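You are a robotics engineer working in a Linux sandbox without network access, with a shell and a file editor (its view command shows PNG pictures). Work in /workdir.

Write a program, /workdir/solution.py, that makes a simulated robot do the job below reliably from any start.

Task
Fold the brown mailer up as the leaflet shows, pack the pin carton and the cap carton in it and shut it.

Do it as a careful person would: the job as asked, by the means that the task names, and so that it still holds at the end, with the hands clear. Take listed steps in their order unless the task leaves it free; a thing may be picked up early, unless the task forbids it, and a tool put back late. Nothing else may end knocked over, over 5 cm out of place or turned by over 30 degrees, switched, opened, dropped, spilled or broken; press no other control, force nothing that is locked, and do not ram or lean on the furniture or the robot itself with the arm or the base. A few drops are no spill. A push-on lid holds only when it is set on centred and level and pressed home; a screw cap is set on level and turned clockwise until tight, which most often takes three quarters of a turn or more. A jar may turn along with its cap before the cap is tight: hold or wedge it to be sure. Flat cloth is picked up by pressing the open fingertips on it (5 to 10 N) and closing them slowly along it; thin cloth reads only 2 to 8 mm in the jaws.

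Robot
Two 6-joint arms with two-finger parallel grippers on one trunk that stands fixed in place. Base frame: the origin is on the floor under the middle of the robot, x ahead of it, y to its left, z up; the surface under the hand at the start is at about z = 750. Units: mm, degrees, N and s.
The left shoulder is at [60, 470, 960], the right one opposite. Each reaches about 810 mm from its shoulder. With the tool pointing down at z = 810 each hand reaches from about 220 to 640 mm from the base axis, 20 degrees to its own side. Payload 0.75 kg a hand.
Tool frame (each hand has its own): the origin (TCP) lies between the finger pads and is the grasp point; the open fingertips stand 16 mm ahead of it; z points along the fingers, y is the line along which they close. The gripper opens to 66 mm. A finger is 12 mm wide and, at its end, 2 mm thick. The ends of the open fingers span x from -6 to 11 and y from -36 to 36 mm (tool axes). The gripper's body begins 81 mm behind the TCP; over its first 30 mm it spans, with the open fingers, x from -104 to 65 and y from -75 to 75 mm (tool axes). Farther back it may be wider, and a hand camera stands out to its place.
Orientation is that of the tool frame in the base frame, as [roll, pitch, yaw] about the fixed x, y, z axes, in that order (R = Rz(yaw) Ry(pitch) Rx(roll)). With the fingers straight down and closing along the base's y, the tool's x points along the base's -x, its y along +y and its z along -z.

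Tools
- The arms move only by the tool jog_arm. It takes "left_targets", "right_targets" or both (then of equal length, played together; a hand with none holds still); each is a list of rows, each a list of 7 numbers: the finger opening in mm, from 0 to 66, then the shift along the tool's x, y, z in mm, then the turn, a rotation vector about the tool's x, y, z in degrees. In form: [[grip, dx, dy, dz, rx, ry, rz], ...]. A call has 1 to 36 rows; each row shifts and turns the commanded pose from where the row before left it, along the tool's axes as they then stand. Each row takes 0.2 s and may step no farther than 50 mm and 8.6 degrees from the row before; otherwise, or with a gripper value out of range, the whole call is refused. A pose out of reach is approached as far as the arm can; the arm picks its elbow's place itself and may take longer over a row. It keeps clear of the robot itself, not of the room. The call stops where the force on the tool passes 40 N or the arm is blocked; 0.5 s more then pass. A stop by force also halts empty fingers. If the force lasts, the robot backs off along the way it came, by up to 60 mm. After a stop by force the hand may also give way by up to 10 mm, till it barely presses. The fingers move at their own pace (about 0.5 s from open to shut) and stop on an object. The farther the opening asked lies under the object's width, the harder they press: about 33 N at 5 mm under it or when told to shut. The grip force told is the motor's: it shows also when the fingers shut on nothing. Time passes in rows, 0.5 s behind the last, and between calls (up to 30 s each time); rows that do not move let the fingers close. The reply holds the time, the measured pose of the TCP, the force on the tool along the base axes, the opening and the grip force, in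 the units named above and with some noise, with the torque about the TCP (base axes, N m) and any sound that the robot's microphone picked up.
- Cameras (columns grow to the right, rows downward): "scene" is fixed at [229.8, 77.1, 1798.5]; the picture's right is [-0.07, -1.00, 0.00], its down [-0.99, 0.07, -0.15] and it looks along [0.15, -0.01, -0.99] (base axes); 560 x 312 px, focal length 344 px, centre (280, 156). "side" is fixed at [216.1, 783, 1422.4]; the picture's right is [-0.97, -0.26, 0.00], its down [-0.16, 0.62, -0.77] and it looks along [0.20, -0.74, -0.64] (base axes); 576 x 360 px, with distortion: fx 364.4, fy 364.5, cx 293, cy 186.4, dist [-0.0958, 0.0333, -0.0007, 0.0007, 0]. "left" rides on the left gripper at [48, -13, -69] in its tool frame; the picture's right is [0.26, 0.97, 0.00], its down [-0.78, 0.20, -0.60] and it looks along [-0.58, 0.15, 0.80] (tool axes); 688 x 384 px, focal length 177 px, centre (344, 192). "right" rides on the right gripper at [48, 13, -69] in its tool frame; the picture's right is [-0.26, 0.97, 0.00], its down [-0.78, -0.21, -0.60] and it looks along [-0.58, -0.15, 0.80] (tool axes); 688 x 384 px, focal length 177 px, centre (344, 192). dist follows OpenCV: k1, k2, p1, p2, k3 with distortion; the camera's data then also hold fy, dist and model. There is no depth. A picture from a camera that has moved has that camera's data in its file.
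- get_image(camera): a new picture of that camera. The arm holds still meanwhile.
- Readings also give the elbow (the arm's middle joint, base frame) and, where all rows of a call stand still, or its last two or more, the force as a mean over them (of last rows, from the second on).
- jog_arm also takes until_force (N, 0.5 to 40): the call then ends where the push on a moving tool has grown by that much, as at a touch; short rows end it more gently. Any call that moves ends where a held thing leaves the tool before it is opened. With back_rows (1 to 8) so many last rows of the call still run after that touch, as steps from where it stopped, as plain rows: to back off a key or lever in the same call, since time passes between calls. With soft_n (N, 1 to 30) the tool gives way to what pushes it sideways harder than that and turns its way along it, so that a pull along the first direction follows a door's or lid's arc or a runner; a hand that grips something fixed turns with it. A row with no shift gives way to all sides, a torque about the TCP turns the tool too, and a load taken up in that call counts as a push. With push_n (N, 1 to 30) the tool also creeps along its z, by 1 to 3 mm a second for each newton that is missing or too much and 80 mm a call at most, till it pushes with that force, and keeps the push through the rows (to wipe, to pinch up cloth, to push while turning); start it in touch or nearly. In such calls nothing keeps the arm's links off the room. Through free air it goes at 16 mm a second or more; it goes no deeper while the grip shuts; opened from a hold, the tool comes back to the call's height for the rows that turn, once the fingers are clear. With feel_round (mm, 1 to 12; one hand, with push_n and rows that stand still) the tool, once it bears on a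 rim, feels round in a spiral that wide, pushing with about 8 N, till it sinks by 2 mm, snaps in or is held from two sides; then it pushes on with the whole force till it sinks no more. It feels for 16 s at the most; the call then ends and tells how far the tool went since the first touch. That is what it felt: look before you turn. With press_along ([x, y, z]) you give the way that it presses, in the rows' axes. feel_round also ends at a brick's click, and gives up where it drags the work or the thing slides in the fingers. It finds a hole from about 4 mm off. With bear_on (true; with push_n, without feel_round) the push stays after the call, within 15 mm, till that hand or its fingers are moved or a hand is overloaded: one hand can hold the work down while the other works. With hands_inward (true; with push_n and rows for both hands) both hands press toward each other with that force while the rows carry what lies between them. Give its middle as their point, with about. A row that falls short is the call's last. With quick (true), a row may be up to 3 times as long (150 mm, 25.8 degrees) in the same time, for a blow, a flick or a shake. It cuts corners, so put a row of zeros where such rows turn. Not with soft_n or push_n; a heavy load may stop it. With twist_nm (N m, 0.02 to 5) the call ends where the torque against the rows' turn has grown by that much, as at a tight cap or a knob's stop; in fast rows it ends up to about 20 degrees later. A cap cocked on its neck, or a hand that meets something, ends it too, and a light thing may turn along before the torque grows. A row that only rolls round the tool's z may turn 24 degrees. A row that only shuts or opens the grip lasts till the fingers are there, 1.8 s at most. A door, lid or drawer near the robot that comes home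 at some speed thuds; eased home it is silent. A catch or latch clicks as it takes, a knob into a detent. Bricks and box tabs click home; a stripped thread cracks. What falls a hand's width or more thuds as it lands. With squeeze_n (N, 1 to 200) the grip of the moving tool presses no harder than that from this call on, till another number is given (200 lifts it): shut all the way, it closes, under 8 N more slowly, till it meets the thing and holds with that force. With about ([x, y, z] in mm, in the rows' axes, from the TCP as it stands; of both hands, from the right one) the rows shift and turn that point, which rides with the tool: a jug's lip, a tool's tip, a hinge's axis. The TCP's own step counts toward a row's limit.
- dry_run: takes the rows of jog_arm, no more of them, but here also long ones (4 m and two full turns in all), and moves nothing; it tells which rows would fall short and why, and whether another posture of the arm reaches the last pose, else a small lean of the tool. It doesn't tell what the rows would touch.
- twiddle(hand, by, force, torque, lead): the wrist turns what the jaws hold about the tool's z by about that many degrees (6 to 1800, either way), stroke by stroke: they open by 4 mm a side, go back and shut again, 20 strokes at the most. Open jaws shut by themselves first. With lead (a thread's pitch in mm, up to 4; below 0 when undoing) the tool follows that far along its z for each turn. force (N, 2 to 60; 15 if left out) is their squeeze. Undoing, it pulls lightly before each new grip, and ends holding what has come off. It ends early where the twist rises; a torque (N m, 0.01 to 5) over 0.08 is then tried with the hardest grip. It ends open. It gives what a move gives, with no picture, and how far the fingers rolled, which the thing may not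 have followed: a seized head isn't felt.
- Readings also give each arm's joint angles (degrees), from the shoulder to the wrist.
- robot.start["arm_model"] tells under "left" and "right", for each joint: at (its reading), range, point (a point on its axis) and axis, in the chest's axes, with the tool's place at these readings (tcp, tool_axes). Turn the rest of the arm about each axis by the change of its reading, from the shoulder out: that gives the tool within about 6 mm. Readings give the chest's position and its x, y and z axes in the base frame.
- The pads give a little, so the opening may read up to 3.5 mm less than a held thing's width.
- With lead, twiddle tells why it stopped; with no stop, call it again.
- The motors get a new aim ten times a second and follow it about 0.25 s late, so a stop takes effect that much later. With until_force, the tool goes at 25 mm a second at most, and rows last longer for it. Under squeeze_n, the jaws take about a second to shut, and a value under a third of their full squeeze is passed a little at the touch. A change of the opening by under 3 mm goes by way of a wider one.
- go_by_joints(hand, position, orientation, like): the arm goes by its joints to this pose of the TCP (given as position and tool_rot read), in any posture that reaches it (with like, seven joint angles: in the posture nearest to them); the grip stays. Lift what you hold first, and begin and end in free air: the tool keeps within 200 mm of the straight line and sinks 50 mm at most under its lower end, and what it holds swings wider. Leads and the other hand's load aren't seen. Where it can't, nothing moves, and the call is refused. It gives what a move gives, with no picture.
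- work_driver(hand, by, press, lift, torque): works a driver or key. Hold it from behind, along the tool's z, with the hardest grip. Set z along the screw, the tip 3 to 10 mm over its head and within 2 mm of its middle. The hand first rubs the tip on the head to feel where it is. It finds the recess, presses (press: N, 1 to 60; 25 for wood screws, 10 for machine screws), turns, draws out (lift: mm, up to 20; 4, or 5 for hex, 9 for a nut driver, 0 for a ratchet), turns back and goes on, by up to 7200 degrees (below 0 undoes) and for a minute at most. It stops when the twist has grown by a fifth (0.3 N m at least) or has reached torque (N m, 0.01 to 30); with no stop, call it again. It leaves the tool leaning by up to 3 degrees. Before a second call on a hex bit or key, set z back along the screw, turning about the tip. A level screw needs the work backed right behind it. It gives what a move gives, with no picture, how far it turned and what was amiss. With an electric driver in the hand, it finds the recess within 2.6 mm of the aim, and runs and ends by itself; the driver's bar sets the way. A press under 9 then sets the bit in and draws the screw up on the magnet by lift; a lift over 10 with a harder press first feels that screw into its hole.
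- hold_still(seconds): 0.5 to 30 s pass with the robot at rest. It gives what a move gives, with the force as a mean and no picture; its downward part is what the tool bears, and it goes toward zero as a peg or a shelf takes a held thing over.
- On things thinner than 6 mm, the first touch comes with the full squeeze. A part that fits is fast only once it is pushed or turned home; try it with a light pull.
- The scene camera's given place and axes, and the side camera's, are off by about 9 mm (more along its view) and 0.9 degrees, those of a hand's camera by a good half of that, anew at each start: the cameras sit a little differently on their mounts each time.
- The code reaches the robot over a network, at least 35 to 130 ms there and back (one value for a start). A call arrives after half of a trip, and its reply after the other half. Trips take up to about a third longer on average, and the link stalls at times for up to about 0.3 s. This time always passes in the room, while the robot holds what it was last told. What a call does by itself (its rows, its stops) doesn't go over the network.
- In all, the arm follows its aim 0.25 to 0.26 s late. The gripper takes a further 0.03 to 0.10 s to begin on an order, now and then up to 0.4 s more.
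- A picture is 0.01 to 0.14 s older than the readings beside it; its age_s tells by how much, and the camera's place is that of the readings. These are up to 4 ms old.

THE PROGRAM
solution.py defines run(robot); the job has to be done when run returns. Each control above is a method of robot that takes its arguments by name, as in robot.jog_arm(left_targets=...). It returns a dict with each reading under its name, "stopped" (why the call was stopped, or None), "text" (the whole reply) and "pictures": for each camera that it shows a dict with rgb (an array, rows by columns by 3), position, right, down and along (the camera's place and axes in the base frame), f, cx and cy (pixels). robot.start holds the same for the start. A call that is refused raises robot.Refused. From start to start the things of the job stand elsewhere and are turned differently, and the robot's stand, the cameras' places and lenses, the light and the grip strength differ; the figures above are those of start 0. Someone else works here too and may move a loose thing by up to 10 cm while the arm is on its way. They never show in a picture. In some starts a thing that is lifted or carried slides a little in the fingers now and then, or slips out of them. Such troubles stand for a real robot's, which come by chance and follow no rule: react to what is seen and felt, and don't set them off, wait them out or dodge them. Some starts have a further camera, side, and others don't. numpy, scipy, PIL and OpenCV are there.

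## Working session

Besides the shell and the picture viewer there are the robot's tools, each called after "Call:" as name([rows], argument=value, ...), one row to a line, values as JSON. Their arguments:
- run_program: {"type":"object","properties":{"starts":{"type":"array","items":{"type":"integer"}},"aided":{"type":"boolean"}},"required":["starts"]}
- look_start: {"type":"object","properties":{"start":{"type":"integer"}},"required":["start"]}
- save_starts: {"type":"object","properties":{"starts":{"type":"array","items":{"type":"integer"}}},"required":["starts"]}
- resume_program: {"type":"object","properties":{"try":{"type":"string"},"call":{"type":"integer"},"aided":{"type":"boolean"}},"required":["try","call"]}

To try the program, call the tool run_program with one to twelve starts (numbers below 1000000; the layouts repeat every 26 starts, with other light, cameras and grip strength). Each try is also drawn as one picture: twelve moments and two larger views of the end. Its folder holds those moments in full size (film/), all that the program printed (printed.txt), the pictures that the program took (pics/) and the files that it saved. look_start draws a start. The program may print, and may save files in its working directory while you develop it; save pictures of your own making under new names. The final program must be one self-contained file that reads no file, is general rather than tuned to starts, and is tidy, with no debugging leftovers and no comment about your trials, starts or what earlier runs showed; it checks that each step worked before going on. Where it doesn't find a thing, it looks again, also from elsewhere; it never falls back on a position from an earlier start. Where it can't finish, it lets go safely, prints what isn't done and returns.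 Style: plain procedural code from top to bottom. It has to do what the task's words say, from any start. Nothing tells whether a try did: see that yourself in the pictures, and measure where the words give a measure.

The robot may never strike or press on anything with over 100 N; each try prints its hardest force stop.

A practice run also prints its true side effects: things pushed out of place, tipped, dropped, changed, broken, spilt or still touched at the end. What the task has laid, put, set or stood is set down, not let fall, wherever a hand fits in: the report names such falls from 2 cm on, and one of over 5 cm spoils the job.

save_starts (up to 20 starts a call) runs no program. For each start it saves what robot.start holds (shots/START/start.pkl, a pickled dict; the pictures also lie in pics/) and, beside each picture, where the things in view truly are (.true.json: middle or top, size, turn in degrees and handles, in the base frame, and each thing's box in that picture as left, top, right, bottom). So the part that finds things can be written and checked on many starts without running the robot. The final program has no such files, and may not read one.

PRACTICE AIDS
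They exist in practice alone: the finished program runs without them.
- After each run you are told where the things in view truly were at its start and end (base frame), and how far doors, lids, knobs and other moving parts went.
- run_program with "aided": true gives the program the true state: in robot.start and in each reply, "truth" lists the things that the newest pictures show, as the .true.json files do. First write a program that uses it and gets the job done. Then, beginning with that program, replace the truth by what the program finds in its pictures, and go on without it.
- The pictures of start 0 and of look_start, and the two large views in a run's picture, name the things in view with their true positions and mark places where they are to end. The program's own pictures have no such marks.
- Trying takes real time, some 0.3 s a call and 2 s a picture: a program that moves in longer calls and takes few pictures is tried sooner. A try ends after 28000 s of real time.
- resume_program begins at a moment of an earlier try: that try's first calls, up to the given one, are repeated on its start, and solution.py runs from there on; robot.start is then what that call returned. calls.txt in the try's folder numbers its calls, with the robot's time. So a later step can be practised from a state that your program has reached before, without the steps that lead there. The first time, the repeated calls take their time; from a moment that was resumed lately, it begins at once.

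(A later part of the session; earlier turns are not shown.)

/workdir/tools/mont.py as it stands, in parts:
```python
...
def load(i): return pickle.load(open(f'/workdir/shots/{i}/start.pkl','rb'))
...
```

```bash
cd /workdir; W=170 ./lg 64.102 2 3 | grep -vE ' (down|lift) ' | head -60; echo; grep -E '^(27[89]|28[0-3]) |!!' runs/064_start102/log.txt | cut -c1-330 | head; echo; W=170 ./lg 64.7 2 3 | grep -vE ' (down|lift) ' | head -30
```

```text
57 LOC s (350.4 36.9 -25.6) sh0.96 {} [-4 -2 1 y0] 
60 LOC s (350.5 36.7 -25.6) sh0.99 {} [-4 -2 1 y0] 
63 hold l(77 107 1) e(-3.0 2.0 -1.9) F(-2 -0 10) [-4 -2 2 y0] 
66 hold r(82 -107 5) e(2.3 -2.4 2.0) F(-0 -2 14) [-4 -2 2 y0] 
67 dragged l(73 107 1) e(-6.9 2.0 -1.1) F(2 2 8) [1 1 2 y-2] 
67  r(85 -108 5) e(4.8 -3.1 2.2) F(-4 2 13) [1 1 2 y-2] 
68 dragged l(73 107 1) e(-6.8 1.9 -1.4) F(-2 1 14) [1 1 2 y-3] 
68  r(85 -108 5) e(4.9 -3.3 2.4) F(2 1 10) [1 1 2 y-3] 
73 LOC s (330.8 1.5 -2.9) sh0.98 {} [-5 0 2 y0] 
76 LOC s (331.0 1.6 -2.8) sh0.99 {} [-5 0 2 y0] 
79 hold l(167 26 0) e(-0.7 5.7 -2.1) F(-2 -1 21) [-5 0 2 y0] 
83 edge r(175 -124 2) e(0.0 3.4 0.5) F(3 -13 0) [-4 3 2 y0] 
85 peel 13.2 r(154 -81 46) e(-21.0 26.6 6.2) F(-1 -1 2) [-3 4 2 y0] Rlidw=24
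87 set r(177 -132 40) e(2.0 -0.6 -0.8) F(3 1 -2) [-3 4 2 y0] Rlidw=24
91 edge r(148 -90 6) e(-26.9 37.3 4.4) F(0 -1 -1) [-3 4 2 y0] Rlidw=38
93 peel 17.8 r(153 -89 31) e(-22.4 17.5 -8.2) F(-1 -2 -3) [-3 4 2 y0] Rlidw=64
95 set r(176 -130 42) e(1.5 1.2 0.6) F(2 1 -1) [-3 4 2 y0] Rlidw=34
100 clamp r(171 -82 11) e(0.5 2.3 2.9) F(0 0 -0) g2.3 [-3 4 2 y0] Rlidw=44
105 hold l(-3 146 5) e(-3.2 4.0 2.5) F(-6 4 27) [-2 3 2 y0] Rlidw=44
107 140 r(-20 -94 91) e(6.5 -6.7 0.6) F(-1 -11 7) g2.4 [-7 2 5 y-2 t2] Lbe=-3 Lfe=2 Lin=1 Lout=2 Rlidw=3 Rout=-2 Rtop=-1
109 back r(61 -191 159) e(1.5 -1.2 -1.5) F(2 2 -1) [-5 2 2 y-1] Lfe=1 Lin=1 Rlidw=10 b=72
112 LOC s+r (331.3 4.8 -4.1) sh0.97 {b=73 lid=5 Rw=11} [-5 -1 2 y0] Lfe=1 Lin=1 Rlidw=10 b=72 lid=5
114 behind r(82 -67 47) e(0.3 -1.2 1.0) F(-1 -0 -0) [-5 -1 2 y0] Lfe=1 Lin=1 Rlidw=10 b=72 lid=5
115 140 r(17 -68 38) e(1.1 -1.9 -0.9) F(3 0 0) [-30 -7 2 y-9] Lfe=1 Lin=1 Rlidw=16 b=100 lid=5
116 147 r(-4 -76 14) e(-14.7 -7.7 -17.0) F(1 -1 -1) [-50 -8 2 y-17] Lfe=1 Lin=1 Rlidw=16 b=89 lid=5
118 back r(80 -201 100) e(2.1 -1.3 -0.4) F(0 1 -1) [-51 -8 2 y-17] Lfe=1 Lin=1 Rlidw=16 b=72 lid=5
121 LOC s+r (285.9 1.3 -20.9) sh0.77 {b=73 Lbe=-10 lid=5 Rbe=-10 Rw=14} [-5 -3 2 y0] Lfe=1 Rlidw=16 b=72 lid=5
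!! raise the back wall: the back wall springs back too far
121  [-5 -3 2 y0] Lfe=1 Rlidw=16 b=72 lid=5
128 LOC s (286.5 -1.5 -21.1) sh0.83 {b=72 lid=4} [-4 -2 2 y0] Rlidw=16
132 hold l(-3 145 5) e(-2.7 0.7 2.2) F(-5 -0 26) [-4 -2 2 y0] Lfe=1 b=70 lid=5
135 LOC s+r (286.9 -1.0 -21.2) sh0.80 {b=71 Lbe=-10 lid=5 Rbe=-10 Rw=16} [-5 -3 2 y0] Lfe=1 Rlidw=16 b=70 lid=5
137 behind r(82 -69 44) e(-0.6 -2.6 -1.3) F(-1 -1 0) [-5 -3 2 y0] Lfe=1 Lin=1 Rlidw=16 b=70 lid=5
138 140 r(19 -68 40) e(2.7 -1.6 0.6) F(1 -1 2) [-6 -2 2 y0] Lfe=1 Lin=1 Rlidw=16 b=135 lid=5
139 147 r(14 -68 35) e(1.7 -0.2 3.0) F(7 2 11) [-6 -2 2 y0] Lbe=-8 Lfe=1 Lin=1 Rbe=-8 Rlidw=15 b=141 lid=5
141 back r(78 -200 99) e(0.1 -0.5 -1.6) F(1 1 -1) [-6 -3 2 y-1] Lbe=-6 Lfe=1 Lin=1 Ltop=-1 Rbe=-6 Rlidw=13 b=86
144 LOC s+r (286.2 -0.5 -21.7) sh0.79 {b=87 Lbe=-10 lid=4 Rbe=-10 Rw=13 tuck=3} [-6 -3 2 y0] Lbe=-6 Lfe=1 Lin=1 Ltop=-1 Rbe=-6 Rlidw=13 b=86 lid=6

!! raise the back wall: the back wall springs back too far
278 nudged l(94 212 113) e(-0.3 1.8 -1.0) F(-2 1 0) [-5 -1 2 y0] Lbe=83 Lfe=84 Rbe=86 Rfe=85 Rlidw=13 b=86 f=90 lid=6
282 down l(-27 222 -1) e(-0.8 2.4 -1.4) F(-1 -0 1) [-5 -1 2 y0] Lbe=83 Lfe=84 Rbe=86 Rfe=85 b=86 f=90 lid=6
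!! roll the left side wall over: stopped in row 7 (left hand): the force on the tool passed its limit at 40 N (the readings are from after the stop); the commanded pose is now the measured one
283  [-6 1 2 y2] Lbe=83 Lfe=84 Rbe=86 Rfe=85 b=85 f=89 lid=6
!! roll the right side wall over: stopped in row 5 (right hand): the force on the tool passed its limit at 45 N (the readings are from after the stop); the commanded pose is now the measured one
!! pack the cap carton: the cap carton caught on something
!! shut the lid: it does not stay shut
!! shut the lid: the right hand cannot reach there
!! shut the lid: the right hand cannot reach there

57 LOC s (324.6 -58.5 -34.8) sh0.92 {} [-5 1 1 y1] 
60 LOC s (324.7 -58.7 -34.8) sh0.91 {} [-5 1 1 y1] 
63 hold l(78 107 4) e(-2.3 2.1 1.5) F(-2 -1 14) [-5 1 2 y1] 
66 hold r(82 -106 2) e(2.2 -1.1 -0.3) F(1 -3 15) [-5 1 2 y1] 
67 dragged l(83 112 4) e(3.1 7.1 1.1) F(3 -4 13) [2 -3 2 y-6] 
67  r(84 -107 3) e(4.2 -1.8 0.1) F(-2 -3 10) [2 -3 2 y-6] 
68 dragged l(83 112 4) e(3.0 7.2 1.0) F(-0 3 14) [2 -3 2 y-6] 
68  r(84 -107 3) e(4.5 -1.8 0.0) F(1 1 8) [2 -3 2 y-6] 
73 LOC s (332.2 -6.8 -6.9) sh0.99 {} [-5 3 2 y1] 
76 LOC s (332.4 -7.0 -6.9) sh0.99 {} [-5 3 2 y1] 
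79 hold l(80 109 4) e(0.3 4.2 1.2) F(-2 0 13) [-5 3 2 y1] 
82 hold r(80 -107 2) e(0.0 -2.5 -0.4) F(-3 -2 14) [-5 3 2 y1] 
83 dragged l(81 112 4) e(1.2 6.8 1.1) F(2 -0 10) [-1 5 2 y0] 
83  r(82 -105 3) e(2.2 0.1 0.1) F(-2 -4 10) [-1 5 2 y0] 
84 dragged l(81 112 4) e(1.5 6.5 1.0) F(-3 4 13) [-1 5 2 y0] 
84  r(81 -105 2) e(1.3 -0.4 -0.2) F(-1 1 11) [-1 5 2 y0] 
89 LOC s (328.2 0.5 -1.2) sh0.99 {} [-4 4 2 y0] 
92 LOC s (328.2 0.5 -1.2) sh0.99 {} [-4 4 2 y0] 
95 hold l(168 24 4) e(-0.4 4.1 1.6) F(-1 0 21) [-4 4 2 y0] 
99 edge r(176 -125 -1) e(1.2 2.7 -0.1) F(0 -14 -0) [-3 6 2 y0] 
101 peel 1.7 r(172 -98 43) e(-2.8 9.8 6.5) F(-0 -5 3) [-2 6 2 y1] Rlidw=58
103 set r(174 -132 39) e(-1.3 -0.3 -2.1) F(0 -0 -0) [-2 6 2 y1] Rlidw=29
108 clamp r(171 -83 9) e(1.2 1.2 0.6) F(-0 2 -0) g1.8 [-2 6 2 y1] Rlidw=44
113 hold l(-2 144 8) e(-2.2 1.9 4.9) F(-7 7 30) [-2 5 2 y1] Ltop=1 Rlidw=45
115 140 r(-22 -91 90) e(3.5 -3.9 -0.8) F(1 -8 4) g1.9 [-10 2 5 y-2 t3] Lbe=-3 Lfe=2 Lout=2 Ltop=1 Rout=-1 Rtop=-1
117 back r(61 -191 158) e(1.3 -0.8 -1.9) F(3 -0 0) [-9 3 2 y-2] Lbe=1 Lfe=1 Ltop=2 Rlidw=9 b=72
120 LOC s+r (324.4 -0.7 -3.3) sh0.95 {b=73 lid=3 Rw=9} [-6 4 2 y0] Lbe=1 Lfe=1 Ltop=2 Rlidw=9 b=72 lid=3
122 behind r(82 -65 45) e(1.2 0.6 -0.7) F(1 0 -0) [-5 4 2 y0] Lbe=1 Lfe=1 Ltop=2 Rlidw=12 b=71 lid=3
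123 140 r(20 -67 39) e(3.9 -1.2 -0.2) F(2 0 2) [-6 3 2 y0] Lfe=1 Ltop=2 Rlidw=13 b=135 lid=3
124 147 r(15 -67 34) e(1.4 -0.0 2.3) F(6 2 12) [-6 3 2 y0] Lbe=-10 Lfe=1 Ltop=2 Rbe=-9 Rlidw=13 b=142 lid=3
```

```bash
cd /workdir; W=170 ./lg 64.101 6 99 'Rbe|Rfe' | grep -vE ' (down|edge|lift|set|peel) ' | head -60
```

```text
238 LOC s+l (379.9 -0.1 0.6) sh0.83 {b=78 f=88 Lbe=85 Lfe=85 Rw=11} [-2 4 1 y0] Lbe=85 Lfe=83 Rlidw=15 b=77 f=89 lid=3
241 prop l(51 101 121) e(3.5 0.6 -0.9) F(2 -2 -1) [-2 3 2 y1] Lbe=85 Lfe=83 Rlidw=15 b=92 f=89 lid=3
243 nudged l(97 210 116) e(2.6 -0.0 1.8) F(2 0 -2) [-2 3 2 y1] Lbe=85 Lfe=83 Rlidw=15 b=84 f=89 lid=3
262 low l(0 202 2) e(0.1 1.4 0.3) F(-2 2 3) [-1 1 2 y1] Lbe=85 Lfe=83 Lin=20 b=84 f=89 lid=3
264 over l(7 48 74) e(5.1 -3.7 6.9) F(1 -1 2) [0 1 1 y1] Lbe=89 Lfe=89 Lin=59 Lout=89 Ltop=22 b=83 f=89 lid=3
267 comb l(7 52 59) e(3.6 -2.5 5.5) F(-1 -0 1) [0 1 1 y1] Lbe=89 Lfe=89 Lin=88 Lout=88 Ltop=22 b=83 f=89 lid=3
268 comb l(9 58 45) e(3.1 -2.1 3.4) F(0 -1 0) [0 1 1 y1] Lbe=89 Lfe=89 Lin=118 Lout=87 Ltop=20 b=83 f=89 lid=3
269 comb l(10 63 39) e(1.8 -4.3 5.5) F(-1 -2 1) [0 1 1 y1] Lbe=90 Lfe=90 Lin=134 Lout=90 Ltop=19 b=83 f=89 lid=3
271 pinch l(13 78 26) e(2.2 1.0 2.5) F(-3 4 3) g10.9 [0 1 2 y1] Lbe=90 Lfe=90 Lin=126 Lout=90 Ltop=48 b=84 f=89 lid=3
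272 out l(14 79 27) e(3.4 -3.9 3.1) F(1 -1 0) g9.1 [0 1 2 y1] Lbe=90 Lfe=90 Lin=122 Lout=90 Ltop=56 b=84 f=89 lid=3
273 in l(13 80 27) e(2.2 -4.0 2.7) F(1 -1 0) g9.2 [0 1 2 y1] Lbe=90 Lfe=90 Lin=119 Lout=90 Ltop=60 b=84 f=89 lid=3
274 out l(13 79 27) e(1.9 -4.0 2.7) F(1 -4 -1) g11.3 [0 2 2 y1] Lbe=90 Lfe=90 Lin=122 Lout=90 Ltop=55 b=84 f=89 lid=3
275 in l(12 81 26) e(0.8 -3.1 2.4) F(-1 2 -2) g10.0 [0 2 2 y2] Lbe=90 Lfe=90 Lin=119 Lout=90 Ltop=61 b=84 f=89 lid=3
276 out l(12 79 26) e(1.5 -4.3 1.9) F(-2 -1 5) g12.7 [0 2 2 y2] Lbe=90 Lfe=90 Lin=122 Lout=90 Ltop=52 b=84 f=89 lid=3
277 in l(12 81 26) e(0.7 -3.2 2.2) F(0 0 -1) g10.3 [0 2 2 y2] Lbe=90 Lfe=90 Lin=118 Lout=90 Ltop=61 b=84 f=89 lid=3
278 locked l(-13 151 127) e(2.5 1.5 -2.7) F(0 -0 -1) [0 2 2 y2] Lfe=86 Lin=76 Lout=52 Ltop=34 b=84 f=89 lid=3
281 LOC s+l (381.5 1.0 1.9) sh0.75 {b=85 f=89 Lbe=85 Lfe=85 Lin=40 Lout=55 Ltop=35 Lw=3 Rw=10} [-1 1 2 y1] Lbe=85 Lfe=86 Lin=76 Lout=52 Rlidw=15 b=84 f=89 lid=3
!! roll the left side wall over: its tab did not click home
281  [-1 1 2 y1] Lbe=85 Lfe=86 Lin=76 Lout=52 Rlidw=15 b=84 f=89 lid=3
290 LOC s (382.5 1.6 0.7) sh0.79 {b=85 f=89} [-3 2 1 y1] Ltop=34
292 LOC s (381.3 2.4 -0.0) sh0.66 {b=84 f=89} [-1 2 1 y2] Lfe=83 Lin=76 Rlidw=15 b=83 f=83 lid=3
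295 clamp r(-52 -26 24) e(0.8 -0.0 -0.3) F(1 2 0) g2.0 [0 2 2 y1] Lbe=85 Lfe=83 Lin=76 Lout=51 Rlidw=15 b=82 f=85 lid=3
296 press r(-54 -27 23) e(-0.8 -1.8 -1.5) F(2 3 16) g2.1 [-1 1 2 y1] Lbe=85 Lfe=83 Lin=76 Lout=51 Rlidw=15 b=82 f=84 lid=3
300 LOC s+l (381.5 2.3 0.7) sh0.77 {b=84 f=89 Lbe=85 Lfe=85 Lin=40 Lout=55 Ltop=35 Lw=3 Rw=10} [-1 1 1 y1] Lbe=85 Lfe=84 Lin=76 Lout=50 Rlidw=15 b=82 f=88 lid=3
303 prop l(49 102 121) e(1.4 2.1 -1.3) F(-2 1 -0) [-2 0 2 y1] Lbe=88 Lfe=84 Lin=76 Llidw=1 Lout=50 Ltop=34 b=92 f=88 lid=3
305 nudged l(97 211 114) e(2.6 1.2 -0.1) F(1 -0 1) [-2 0 1 y1] Lbe=85 Lfe=84 Lin=76 Llidw=1 Rlidw=15 b=84 f=88 lid=3
324 low l(1 203 2) e(0.7 2.0 1.2) F(-2 1 0) [-2 0 2 y1] Lbe=85 Lfe=85 Lin=76 Lout=50 Ltop=34 b=84 f=88 lid=3
326 over l(2 52 66) e(0.6 -0.0 -0.5) F(-0 1 -1) [-2 0 2 y1] Lbe=88 Lfe=88 Lin=76 Llidw=1 Lout=80 Ltop=34 b=83 f=89 lid=3
329 comb l(5 55 54) e(1.1 0.4 0.2) F(-1 1 -0) [-2 0 2 y1] Lbe=87 Lfe=88 Lin=94 Llidw=1 Lout=79 Ltop=30 b=83 f=89 lid=3
330 lost l(7 72 41) e(-0.5 -2.6 4.5) F(-0 -0 0) [-3 0 2 y2] Lbe=89 Lfe=89 Lin=100 Llidw=1 Lout=85 Ltop=38 b=84 f=89 lid=3
333 comb l(4 57 44) e(-1.0 -2.5 2.2) F(-1 -1 1) [-3 0 1 y2] Lbe=89 Lfe=89 Lin=102 Llidw=1 Lout=86 Ltop=40 b=84 f=89 lid=3
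334 comb l(5 64 36) e(-3.1 -2.8 2.0) F(-1 -1 -0) [-3 0 2 y2] Lbe=89 Lfe=89 Lin=117 Llidw=1 Lout=89 Ltop=46 b=84 f=89 lid=3
336 pinch l(10 78 24) e(-1.4 0.2 0.3) F(-1 2 1) g8.4 [-2 0 1 y2] Lbe=90 Lfe=90 Lin=121 Llidw=1 Lout=90 Ltop=58 b=84 f=89 lid=3
337 out l(9 78 25) e(-2.3 -4.8 1.1) F(3 -4 -1) g8.9 [-3 0 2 y2] Lbe=90 Lfe=90 Lin=121 Llidw=1 Lout=90 Ltop=59 b=84 f=89 lid=3
338 in l(7 79 25) e(-3.5 -5.4 1.3) F(1 -1 -0) g9.0 [-2 1 2 y2] Lbe=90 Lfe=90 Lin=118 Llidw=1 Lout=90 Ltop=61 b=84 f=89 lid=3
339 out l(8 77 25) e(-2.9 -5.6 0.6) F(1 -6 1) g11.7 [-2 1 2 y2] Lbe=90 Lfe=90 Lin=122 Llidw=1 Lout=90 Ltop=54 b=84 f=89 lid=3
340 in l(7 80 25) e(-3.5 -4.9 1.0) F(-1 -1 -2) g9.9 [-2 1 2 y2] Lbe=90 Lfe=90 Lin=118 Llidw=1 Lout=90 Ltop=61 b=84 f=89 lid=3
341 out l(8 77 25) e(-3.5 -5.8 1.1) F(-0 -4 3) g13.2 [-2 1 2 y2] Lbe=90 Lfe=90 Lin=123 Llidw=1 Lout=90 Ltop=51 b=84 f=89 lid=3
342 in l(7 80 25) e(-3.5 -4.8 0.9) F(-1 -0 -2) g10.5 [-2 1 2 y2] Lbe=90 Lfe=90 Lin=118 Llidw=1 Lout=90 Ltop=62 b=84 f=89 lid=3
343 locked l(-14 152 128) e(0.7 1.9 -1.9) F(1 -1 -1) [-2 1 1 y2] Lfe=85 Lin=76 Llidw=1 Lout=52 Ltop=35 b=84 f=88 lid=3
346 LOC s+l (380.9 1.5 2.2) sh0.74 {b=86 f=89 Lbe=85 Lfe=85 Lin=40 Lout=55 Ltop=35 Lw=4 Rw=11} [-2 2 2 y1] Lbe=85 Lfe=85 Lin=76 Lout=52 Rlidw=15 b=84 f=88 lid=3
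!! roll the left side wall over: its tab did not click home
346  [-2 2 2 y1] Lbe=85 Lfe=85 Lin=76 Lout=52 Rlidw=15 b=84 f=88 lid=3
355 LOC s (380.9 2.2 1.1) sh0.77 {b=86 f=89} [-2 2 1 y1] Ltop=35
357 LOC s (380.0 3.0 0.3) sh0.66 {b=85 f=89} [-1 1 1 y2] Lfe=83 Lin=76 Rlidw=15 b=83 f=83 lid=3
360 clamp r(-52 -25 26) e(0.7 0.0 1.8) F(-0 -1 0) g2.1 [0 1 2 y1] Lbe=85 Lfe=83 Lin=76 Lout=51 Rlidw=15 b=82 f=85 lid=3
361 press r(-54 -26 25) e(-0.5 -0.0 1.2) F(1 2 17) g2.2 [0 1 2 y2] Lbe=85 Lfe=83 Lin=76 Lout=51 Rlidw=15 b=82 f=84 lid=3
365 LOC s+l (381.0 3.0 0.8) sh0.78 {b=84 f=89 Lbe=85 Lfe=85 Lin=40 Lout=55 Ltop=35 Lw=4 Rw=10} [-1 0 2 y1] Lbe=85 Lfe=84 Lin=76 Lout=51 Rlidw=15 b=82 f=88 lid=3
368 prop l(49 101 123) e(1.4 1.4 0.8) F(1 -1 -1) [-1 0 2 y1] Lbe=88 Lfe=84 Lin=76 Llidw=1 Lout=50 Ltop=35 b=92 f=88 lid=3
370 nudged l(97 212 114) e(2.5 1.5 -0.3) F(1 -1 -1) [-1 0 2 y1] Lbe=85 Lfe=84 Lin=76 Llidw=1 Rlidw=15 b=84 f=88 lid=3
389 low l(-1 202 2) e(-0.9 0.5 0.8) F(-2 2 2) [-2 0 2 y1] Lbe=85 Lfe=85 Lin=76 Lout=50 Ltop=35 b=84 f=88 lid=3
391 over l(1 51 67) e(-0.3 -0.7 0.4) F(-0 2 -0) [-2 0 2 y2] Lbe=88 Lfe=88 Lin=76 Llidw=1 Lout=81 Ltop=34 b=83 f=88 lid=3
394 comb l(4 55 54) e(0.6 0.9 0.6) F(-1 1 0) [-2 0 2 y2] Lbe=88 Lfe=88 Lin=92 Llidw=1 Lout=80 Ltop=31 b=83 f=88 lid=3
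395 lost l(6 72 38) e(-1.7 -3.2 2.0) F(-0 0 -0) [-2 0 2 y2] Lbe=89 Lfe=89 Lin=100 Llidw=1 Lout=86 Ltop=40 b=84 f=88 lid=3
397 comb l(6 57 44) e(0.4 -2.8 3.0) F(2 -2 0) [-2 0 2 y2] Lbe=89 Lfe=89 Lin=100 Llidw=1 Lout=86 Ltop=40 b=84 f=88 lid=3
398 comb l(5 66 35) e(-2.5 -1.4 1.8) F(-2 0 1) [-2 0 1 y2] Lbe=89 Lfe=89 Lin=118 Llidw=1 Lout=90 Ltop=48 b=84 f=88 lid=3
400 pinch l(9 78 24) e(-1.9 0.8 0.5) F(-0 1 0) g8.2 [-2 0 1 y2] Lbe=90 Lfe=90 Lin=121 Llidw=1 Lout=90 Ltop=58 b=84 f=89 lid=3
401 out l(9 78 25) e(-2.4 -5.0 0.6) F(1 -5 -4) g8.9 [-2 0 2 y2] Lbe=90 Lfe=90 Lin=121 Llidw=1 Lout=90 Ltop=59 b=84 f=89 lid=3
402 in l(7 79 26) e(-3.7 -5.4 1.6) F(-1 -0 -1) g9.0 [-2 0 2 y2] Lbe=90 Lfe=90 Lin=119 Llidw=1 Lout=90 Ltop=61 b=84 f=89 lid=3
403 out l(8 78 25) e(-3.3 -5.5 0.9) F(2 -7 0) g11.8 [-2 0 2 y2] Lbe=90 Lfe=90 Lin=122 Llidw=1 Lout=90 Ltop=54 b=84 f=89 lid=3
```

```bash
cd /workdir; for r in 64.7 64.20 64.22 64.13 62.1 62.3 62.7 62.10 62.13 62.17 62.20 62.22; do for h in L R; do if [ $h = L ]; then x=$(./lg $r 6 7 'Rbe|Rfe|Rlidw|Lbe|Lfe|Llidw|Lout'); else x=$(./lg $r 7 8 'Ltop|Lin|Lout|Lbe|Lfe|Rbe|Rfe|Llidw|Rout'); fi; echo "$x" | grep -E ' (low|over|comb|pinch|in) |click' | head -9 | sed -E 's/^ *#? ?[0-9]+ ([a-z]+).*\] /\1 /; s/ f=[0-9]+//; s/[LR](in|top)=/\1/g; s/Rlidw=/w/' | tr '\n' '|' | sed "s/^/$r $h /"; echo; done; done 2>/dev/null | grep '|' | cut -c1-260
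```

```text
64.7 L low b=88 lid=3|over in9 top70 b=87 lid=3|comb in10 top98 b=87 lid=3|comb in34 top99 b=87 lid=3|comb in57 top99 b=87 lid=3|pinch in111 top70 b=87 lid=3|   # 349 heard: click|in in100 top80 b=87 lid=3|
64.7 R low in19 b=87|over in39 w16 top41|comb in39 w16 top67|comb in46 w16 top84|comb in69 w16 top89|pinch in111 w16 top70|in in102 w16 top78|   # 401 heard: click|in in100 w16 top80|
64.20 L low in17 b=87 lid=3|over in34 top47 b=86 lid=3|comb in33 top77 b=86 lid=3|comb in36 top98 b=86 lid=3|comb in60 top98 b=86 lid=3|pinch in94 top75 b=86 lid=3|   # 265 heard: click|in in99 top82 b=86 lid=3|
64.20 R low in17 b=86 lid=2|over in33 w10 top50|comb in36 w10 top74|comb in37 w10 top97|comb in59 w10 top98|pinch in76 w10 top87 b=86|in in102 w10 top79 b=86|   # 314 heard: click|in in96 w10 top84 b=86|
64.22 L low b=86 lid=2|over in10 top68 b=85 lid=2|comb in10 top91 b=85 lid=2|comb in33 top97 b=86 lid=2|comb in58 top98 b=86 lid=2|pinch in95 top75 b=86 lid=2|in in103 top77 b=86 lid=2|   # 332 heard: click|in in98 top83 b=86 lid=2|
64.22 R low in13 b=88 lid=3|over in-13 w76 top4|comb in-11 w85 top10|!! roll the right side wall over: stopped in row 4 (right hand): the force on the tool passed its limit at 45 N (the readings are from after the stop); the commanded pose is n|low in2 top8 b=
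64.13 L low b=88 lid=1|over in11 top67 b=86 lid=1|comb in11 top97 b=86 lid=1|comb in28 top98 b=86 lid=1|comb in59 top98 b=86|pinch in84 top82 b=86|   # 326 heard: click|in in100 top80 b=86|
64.13 R low b=87 lid=1|over in-5 w90 top9|comb in-8 w84 top7|!! roll the right side wall over: stopped in row 5 (right hand): the force on the tool passed its limit at 43 N (the readings are from after the stop); the commanded pose is n|
62.1 L low b=87 lid=4|over in9 top71 b=86 lid=4|comb in8 top96 b=86 lid=4|comb in34 top98 b=86 lid=4|comb in59 top98 b=86 lid=4|pinch in86 top80 b=86 lid=4|   # 263 heard: click|in in98 top82 b=86 lid=4|
62.1 R low b=86 lid=4|over in12 w18 top68|comb in19 w18 top88|comb in46 w18 top90|comb in68 w18 top89|pinch in111 w18 top70|in in102 w18 top78|   # 312 heard: click|in in100 w18 top81 b=83|
62.3 L low b=86 lid=2|over in9 top68 b=85 lid=2|comb in10 top96 b=85 lid=2|comb in34 top98 b=86 lid=2|comb in59 top98 b=86 lid=2|pinch in92 top77 b=86 lid=2|   # 279 heard: click|in in101 top80 b=86 lid=2|
62.3 R low in16 top3 b=86|over in33 w10 top48|comb in35 w10 top70|comb in34 w10 top98|comb in54 w10 top98|pinch in72 w10 top90 b=86|in in103 w10 top77|   # 329 heard: click|in in98 w10 top82|
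62.17 L low b=86|over in9 top71 b=86|comb in11 top97 b=86|comb in32 top99 b=86|comb in55 top99 b=86|pinch in77 top86 b=86|   # 282 heard: click|in in96 top84 b=86|
62.17 R low b=87 lid=1|over in9 w146 top53|comb in12 w80 top86|comb in44 w80 top86|comb in71 w80 top85|pinch in111 w80 top69|in in104 w80 top77|   # 336 heard: click|in in100 w80 top80|
62.20 L low b=87|over in9 top72 b=86|comb in10 top98 b=86|comb in37 top99 b=86|comb in60 top98 b=86|pinch in112 top68 b=86|in in102 top79 b=86|   # 283 heard: click|in in98 top82 b=86|
62.20 R low b=86|over in9 w11 top69|comb in10 w11 top95|comb in34 w11 top98|comb in60 w11 top98|pinch in112 w11 top68|   # 330 heard: click|in in101 w11 top80|
62.22 L low b=87 lid=4|over in9 top70 b=86 lid=4|comb in10 top97 b=86 lid=4|comb in32 top98 b=86 lid=4|comb in57 top98 b=86 lid=4|pinch in111 top69 b=86 lid=4|in in102 top78 b=86 lid=4|   # 256 heard: click|in in97 top84 b=86 lid=4|
62.22 R low in17 b=87 lid=5|over in35 w96 top44|comb in34 w75 top73|comb in54 w75 top81|comb in75 w75 top83|pinch in111 w75 top69|in in104 w75 top76|   # 310 heard: click|in in101 w75 top80|
```

```bash
cd /workdir; cat tools/lib.py | head -60; python3 - <<'E'
import pickle,numpy as np
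np.set_printoptions(suppress=True,precision=1,linewidth=150)
L=pickle.load(open('runs/064_start102/log.pkl','rb'))
for n,k,arms,r in L:
    if 103<=n<=118 or 279<=n<=284: print(n,k,r['left_position'],r['left_ft_force'],r['left_grip_width'],r['right_position'],r['right_ft_force'],r['stopped'])
E
```

```text
import glob,pickle,sys
exec(''.join(open(f).read() for f in sorted(glob.glob('/workdir/src/[a-z]_*.py'))))
def loadlog(run): return pickle.load(open(rundir(run)+'/log.pkl','rb'))
def loadpic(run,n):
    r,st=pickle.load(open(glob.glob(rundir(run)+'/p%d_*.pkl'%n)[0],'rb')); STATE.clear(); STATE.update(st); name=list(r['pictures'])[0]
    DEV['truth']={t['name']:t for t in r.get('truth',[])}
    return prepare(name,r['pictures'][name])
_t=open('/workdir/tools/clear.py').read().split('\n',2)[2]; exec(_t[:_t.index('def check(')])
from scipy.spatial import cKDTree
def replay(run,first,last,ang=None,pic=None):
    """distances hand-hand and hand-card at the logged (measured) poses"""
    pics=sorted(int(f.split('/p')[-1].split('_')[0]) for f in glob.glob(rundir(run)+'/p*_*.pkl'))
    for n,k,h,r in loadlog(run):
        if not first<=n<=last: continue
        nx=[p for p in pics if p>n]
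        st=pickle.load(open(glob.glob(rundir(run)+'/p%d_*.pkl'%(pic or (nx[0] if nx else pics[-1])))[0],'rb'))[1]
        STATE.update(st); STATE.update(h); STATE['reply']=r
        B={}
        for hand in SIDE:
            p,R,J,_=forward(hand,true_joints(hand)); B[hand]={k:v@R.T+p for k,v in body(opening(hand)).items()}
            ball=np.vstack([np.eye(3),-np.eye(3)])*35; B[hand]['arm']=(np.linspace(J[3],J[2],8)[:,None]+ball).reshape(-1,3)
        d=sorted((cKDTree(Q).query(P)[0].min(),a,b) for a,P in B['left'].items() for b,Q in B['right'].items())
        s='%d hh '%n+' '.join('%s/%s %d'%(a,b,x) for x,a,b in d[:3] if x<30)
        angles={**STATE['angles'],**{t['name'][13:].replace('lid wing','wing'):t['now'] for t in r.get('truth',[]) if 'now' in t}}
        poses=panel_poses(ang or angles)
        for hand in SIDE:
            hits=[]
            for k,P in B[hand].items():
                if k[0]=='t': continue
                P=(P-[*STATE['box'][:2],TABLE])@box_axes()
                for nm,o in OUTLINES.items():
                    x=plate_dist((P-poses[nm][1])@poses[nm][0],o).min()
                    if x<6: hits.append('%s/%s %d'%(k,nm.replace('left ','L').replace('right ','R'),x))
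            s+=' | %s %s F%s '%(hand[0],f0(where(hand)),f0(felt(hand)))+', '.join(hits)
        print(s)
103 jog_arm [329.3, 167.0, 798.1] [0.3, 0.0, 0.9] 65.6 [483.0, -96.2, 769.4] [1.8, 1.0, 0.6] None
104 jog_arm [325.5, 151.7, 775.1] [-1.5, 2.3, -1.3] 65.6 [483.0, -96.2, 769.5] [0.2, 0.9, -0.2] None
105 jog_arm [324.9, 152.6, 770.3] [-5.4, 4.7, 27.0] 65.9 [483.1, -96.3, 769.4] [1.2, 2.0, 0.1] None
106 jog_arm [325.1, 152.2, 770.3] [-3.9, 4.6, 27.1] 65.9 [304.2, -105.0, 850.2] [-0.3, -12.6, 8.1] None
107 jog_arm [325.1, 152.2, 770.3] [-3.8, 5.4, 26.4] 65.9 [295.4, -104.4, 843.4] [-1.1, -10.5, 6.8] None
108 hold_still [325.2, 152.2, 770.3] [-3.4, 6.0, 26.6] 65.9 [294.9, -104.3, 843.2] [0.7, -9.7, 4.2] None
109 jog_arm [325.2, 152.1, 770.4] [-3.6, 5.0, 26.4] 65.9 [374.1, -206.4, 908.9] [1.6, 1.5, -0.6] None
110 jog_arm [325.5, 151.9, 770.6] [-3.8, 4.7, 26.0] 65.9 [326.4, -235.1, 958.4] [2.8, -0.1, 0.6] None
113 jog_arm [325.5, 151.8, 770.6] [-3.0, 4.6, 24.9] 65.9 [330.9, -247.2, 887.4] [-3.2, -0.7, 0.1] None
114 jog_arm [325.5, 151.8, 770.6] [-2.8, 5.1, 24.5] 65.9 [408.4, -80.2, 800.9] [-0.7, -0.2, -0.4] None
115 jog_arm [325.1, 150.6, 770.7] [-1.9, 0.7, 22.2] 65.6 [346.5, -72.7, 797.8] [2.7, -0.1, 0.1] None
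116 jog_arm [324.9, 149.9, 770.6] [-3.0, 0.5, 22.9] 66.1 [325.5, -78.0, 773.7] [1.0, -1.1, -1.2] None
117 hold_still [325.0, 149.8, 770.6] [-3.3, 2.9, 23.2] 66.1 [325.0, -77.6, 774.2] [0.7, 0.2, -0.4] None
118 jog_arm [325.1, 149.8, 770.6] [-2.6, 2.1, 23.1] 66.1 [398.1, -213.3, 855.0] [0.4, 1.3, -1.1] None
279 jog_arm [350.7, 270.8, 870.6] [2.7, -0.6, -1.0] 65.5 [320.8, -31.4, 785.3] [-2.3, -0.8, 18.7] None
280 jog_arm [344.4, 201.3, 812.9] [-1.0, 1.3, -0.2] 65.5 [320.8, -31.5, 785.3] [-0.9, -1.0, 18.5] None
281 jog_arm [346.0, 200.2, 789.1] [-1.4, 0.7, 0.8] 65.5 [320.8, -31.5, 785.3] [-1.7, -0.9, 18.7] None
282 jog_arm [343.8, 201.1, 779.8] [-0.8, -0.2, 0.9] 65.4 [321.3, -31.3, 785.4] [-1.9, -0.7, 19.2] None
283 jog_arm [345.2, 193.0, 780.3] [0.8, -0.4, -0.4] 65.7 [321.1, -30.8, 785.5] [0.3, 1.4, 0.4] stopped in row 7 (left hand): the force on the tool passed its limit at 40 N (the readings are from after the stop); the commanded pose is now the measured one
284 jog_arm [346.6, 259.7, 896.7] [-0.1, -0.7, -0.3] 65.7 [321.1, -31.0, 785.4] [0.4, 1.6, -0.9] None
```

```bash
cd /workdir; W=200 ./lg 64.22 9 99 'Rbe|Rfe|Lbe|Lfe|Lin|Lout|Ltop|Rin|Rout|Rtop' | head -24; echo; W=200 ./lg 64.22 0 2 | head; echo; W=200 ./lg 64.20 9 10 'Rbe|Rfe|Lbe|Lfe|Lin|Lout|Ltop|Rin|Rout|Rtop' | head -40
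```

```text
475 LOC s (379.0 7.7 -4.4) sh0.92 {b=83 f=89 tuck=-3} [3 2 1 y0] 
478 LOC s+r (379.1 7.8 -4.4) sh0.84 {b=82 f=90 Rw=18 tuck=-2} [3 1 1 y0] Rlidw=75 b=84 f=89 lid=-1
480 packed (-21 -26 0) 0.28 [3 1 1 y0] Rlidw=75 b=84 f=89 lid=-1
480 packed (3 23 0) 0.63 [3 1 1 y0] Rlidw=75 b=84 f=89 lid=-1
482 seek (437 -465 42) 0.54 [3 1 1 y0] 
484 sight (3 -3 2) 0.81 [3 1 1 y0] Rlidw=75
486 sight (0 0 0) 0.80 [3 1 1 y0] Rlidw=75
488 grasp r(99 -470 7) e(2.2 -0.6 0.7) F(1 -1 1) g44.1 [3 1 1 y0] Rlidw=75
489 lift r(96 -471 20) e(-1.0 -1.4 -1.4) F(1 1 -1) g44.1 [3 1 1 y0] Rlidw=75
!! pack the cap carton: the right hand cannot reach there
489  [3 1 1 y0] Rlidw=75
496 LOC s (378.9 7.3 -4.4) sh0.94 {b=83 f=88 tuck=-2} [3 2 1 y0] 
499 LOC s+r (379.2 7.8 -4.4) sh0.86 {b=83 f=90 Rw=18} [3 1 1 y0] Rlidw=75 b=84 f=89 lid=-1
501 packed (-21 -26 0) 0.30 [3 1 1 y0] Rlidw=75 b=84 f=89 lid=-1
501 packed (1 21 0) 0.59 [3 1 1 y0] Rlidw=75 b=84 f=89 lid=-1
503 seek (437 -468 42) 0.55 [3 1 1 y0] 
505 sight (3 -3 2) 0.81 [3 1 1 y0] Rlidw=75
507 sight (1 0 0) 0.79 [3 1 1 y0] Rlidw=75
509 grasp r(100 -473 8) e(1.4 -0.1 2.1) F(1 1 3) g44.1 [3 1 1 y0] Rlidw=75
510 lift r(98 -473 20) e(-0.6 -0.4 -1.0) F(0 -1 -1) g44.1 [3 1 1 y0] Rlidw=75
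!! pack the cap carton: the right hand cannot reach there
510  [3 1 1 y0] Rlidw=75
517 LOC s (379.0 7.6 -4.4) sh0.93 {b=83 f=89} [3 2 1 y0] 
520 LOC s+r (379.1 8.0 -4.5) sh0.81 {b=82 f=90 Rw=18} [3 1 1 y0] Rlidw=75 b=84 f=89 lid=-1

29 LOC s (367.3 -130.0 -19.3) sh1.00 {} [2 2 1 y0] 
30 seek (530 174 156) 0.63 [2 2 1 y0] 
32 sight (1 3 0) 0.78 [2 2 1 y0] 
34 sight (-2 0 0) 0.76 [2 2 1 y0] 
36 grasp l(51 344 7) e(-0.5 0.5 0.8) F(-4 1 -2) g53.3 [2 2 1 y0] 
37 lift l(49 345 17) e(-2.6 1.7 -4.1) F(-1 -1 -3) g53.3 [2 2 1 y0] 
!! move the pin carton aside: a carton slipped out of the fingers
38  [2 2 1 y0] 
44 LOC s (367.3 -130.0 -19.3) sh1.00 {} [2 2 1 y0] 
45 seek (542 219 120) 0.61 [2 2 1 y0] 

351 LOC s (380.0 5.7 0.2) sh0.85 {b=86 f=89 lid=3} [-6 0 1 y0] 
354 LOC s+r (380.3 6.0 0.1) sh0.79 {b=85 f=90 lid=3 Rw=12} [-6 0 1 y0] Rlidw=10 b=86 f=89 lid=2
356 packed (45 -32 0) 0.36 [-6 0 1 y0] Rlidw=10 b=86 f=89 lid=2
356 packed (0 18 0) 0.62 [-6 0 1 y0] Rlidw=10 b=86 f=89 lid=2
358 seek (458 -444 48) 0.67 [-6 0 1 y0] 
360 sight (2 2 3) 0.82 [-6 0 1 y0] Rlidw=10
362 sight (0 0 0) 0.81 [-6 0 1 y0] Rlidw=10
364 grasp r(80 -449 6) e(0.7 -0.8 -0.4) F(1 0 -1) g44.0 [-6 0 1 y0] Rlidw=10
365 lift r(79 -448 19) e(-0.1 -0.1 -2.2) F(0 -0 -1) g44.0 [-6 0 1 y0] Rlidw=10
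!! pack the cap carton: the right hand cannot reach there
365  [-6 0 1 y0] Rlidw=10
372 LOC s (379.9 6.0 0.2) sh0.84 {b=85 f=89 lid=3} [-6 0 1 y0] 
375 LOC s+r (380.3 6.1 0.0) sh0.79 {b=85 f=91 lid=4 Rw=12} [-6 0 1 y0] Rlidw=10 b=86 f=89 lid=2
377 packed (45 -32 0) 0.34 [-6 0 1 y0] Rlidw=10 b=86 f=89 lid=2
377 packed (2 18 0) 0.62 [-6 0 1 y0] Rlidw=10 b=86 f=89 lid=2
379 seek (458 -444 54) 0.66 [-6 0 1 y0] 
381 sight (3 1 -3) 0.81 [-6 0 1 y0] Rlidw=10 lid=2
383 sight (-1 1 0) 0.81 [-6 0 1 y0] Rlidw=10 b=86
385 grasp r(80 -448 7) e(0.1 0.2 1.2) F(-1 -1 -1) g44.0 [-6 0 1 y0] Rlidw=10 b=86
386 lift r(80 -448 20) e(0.2 -0.2 -1.1) F(3 -0 -2) g44.0 [-6 0 1 y0] Rlidw=10 b=86
388 LOC s (379.9 5.5 0.2) sh0.85 {b=85 f=89 lid=4} [-6 1 1 y0] Rlidw=10 b=86 f=89 lid=2
389 above r(-2 -34 80) e(-1.8 0.7 0.0) F(0 1 -2) g44.0 [-6 1 1 y0] Rlidw=10 b=86 f=89 lid=2
390 held 1.0 0.55 [-6 1 1 y0] Rlidw=10 b=86 f=89 lid=2
391 down r(3 -30 15) e(1.9 1.3 7.4) F(-1 -2 1) g44.0 [-5 3 1 y0] Rlidw=10 b=86 f=89 lid=2
392 open r(1 -32 6) e(0.2 -0.9 -1.1) F(0 -1 -1) [-7 -3 1 y2] b=86 f=89 lid=2
394 out r(-30 -150 129) e(0.1 -0.4 -0.5) F(-0 0 -0) [-7 -3 1 y2] Rlidw=10 b=86 f=89 lid=2
397 LOC s+r (379.0 1.9 1.8) sh0.79 {b=85 f=91 Lw=2 lid=4 Rw=11} [-6 0 1 y0] Rlidw=10 b=86 f=89 lid=2
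399 packed (1 -29 0) 0.69 [-6 0 1 y0] Rlidw=10 b=86 f=89 lid=2
```

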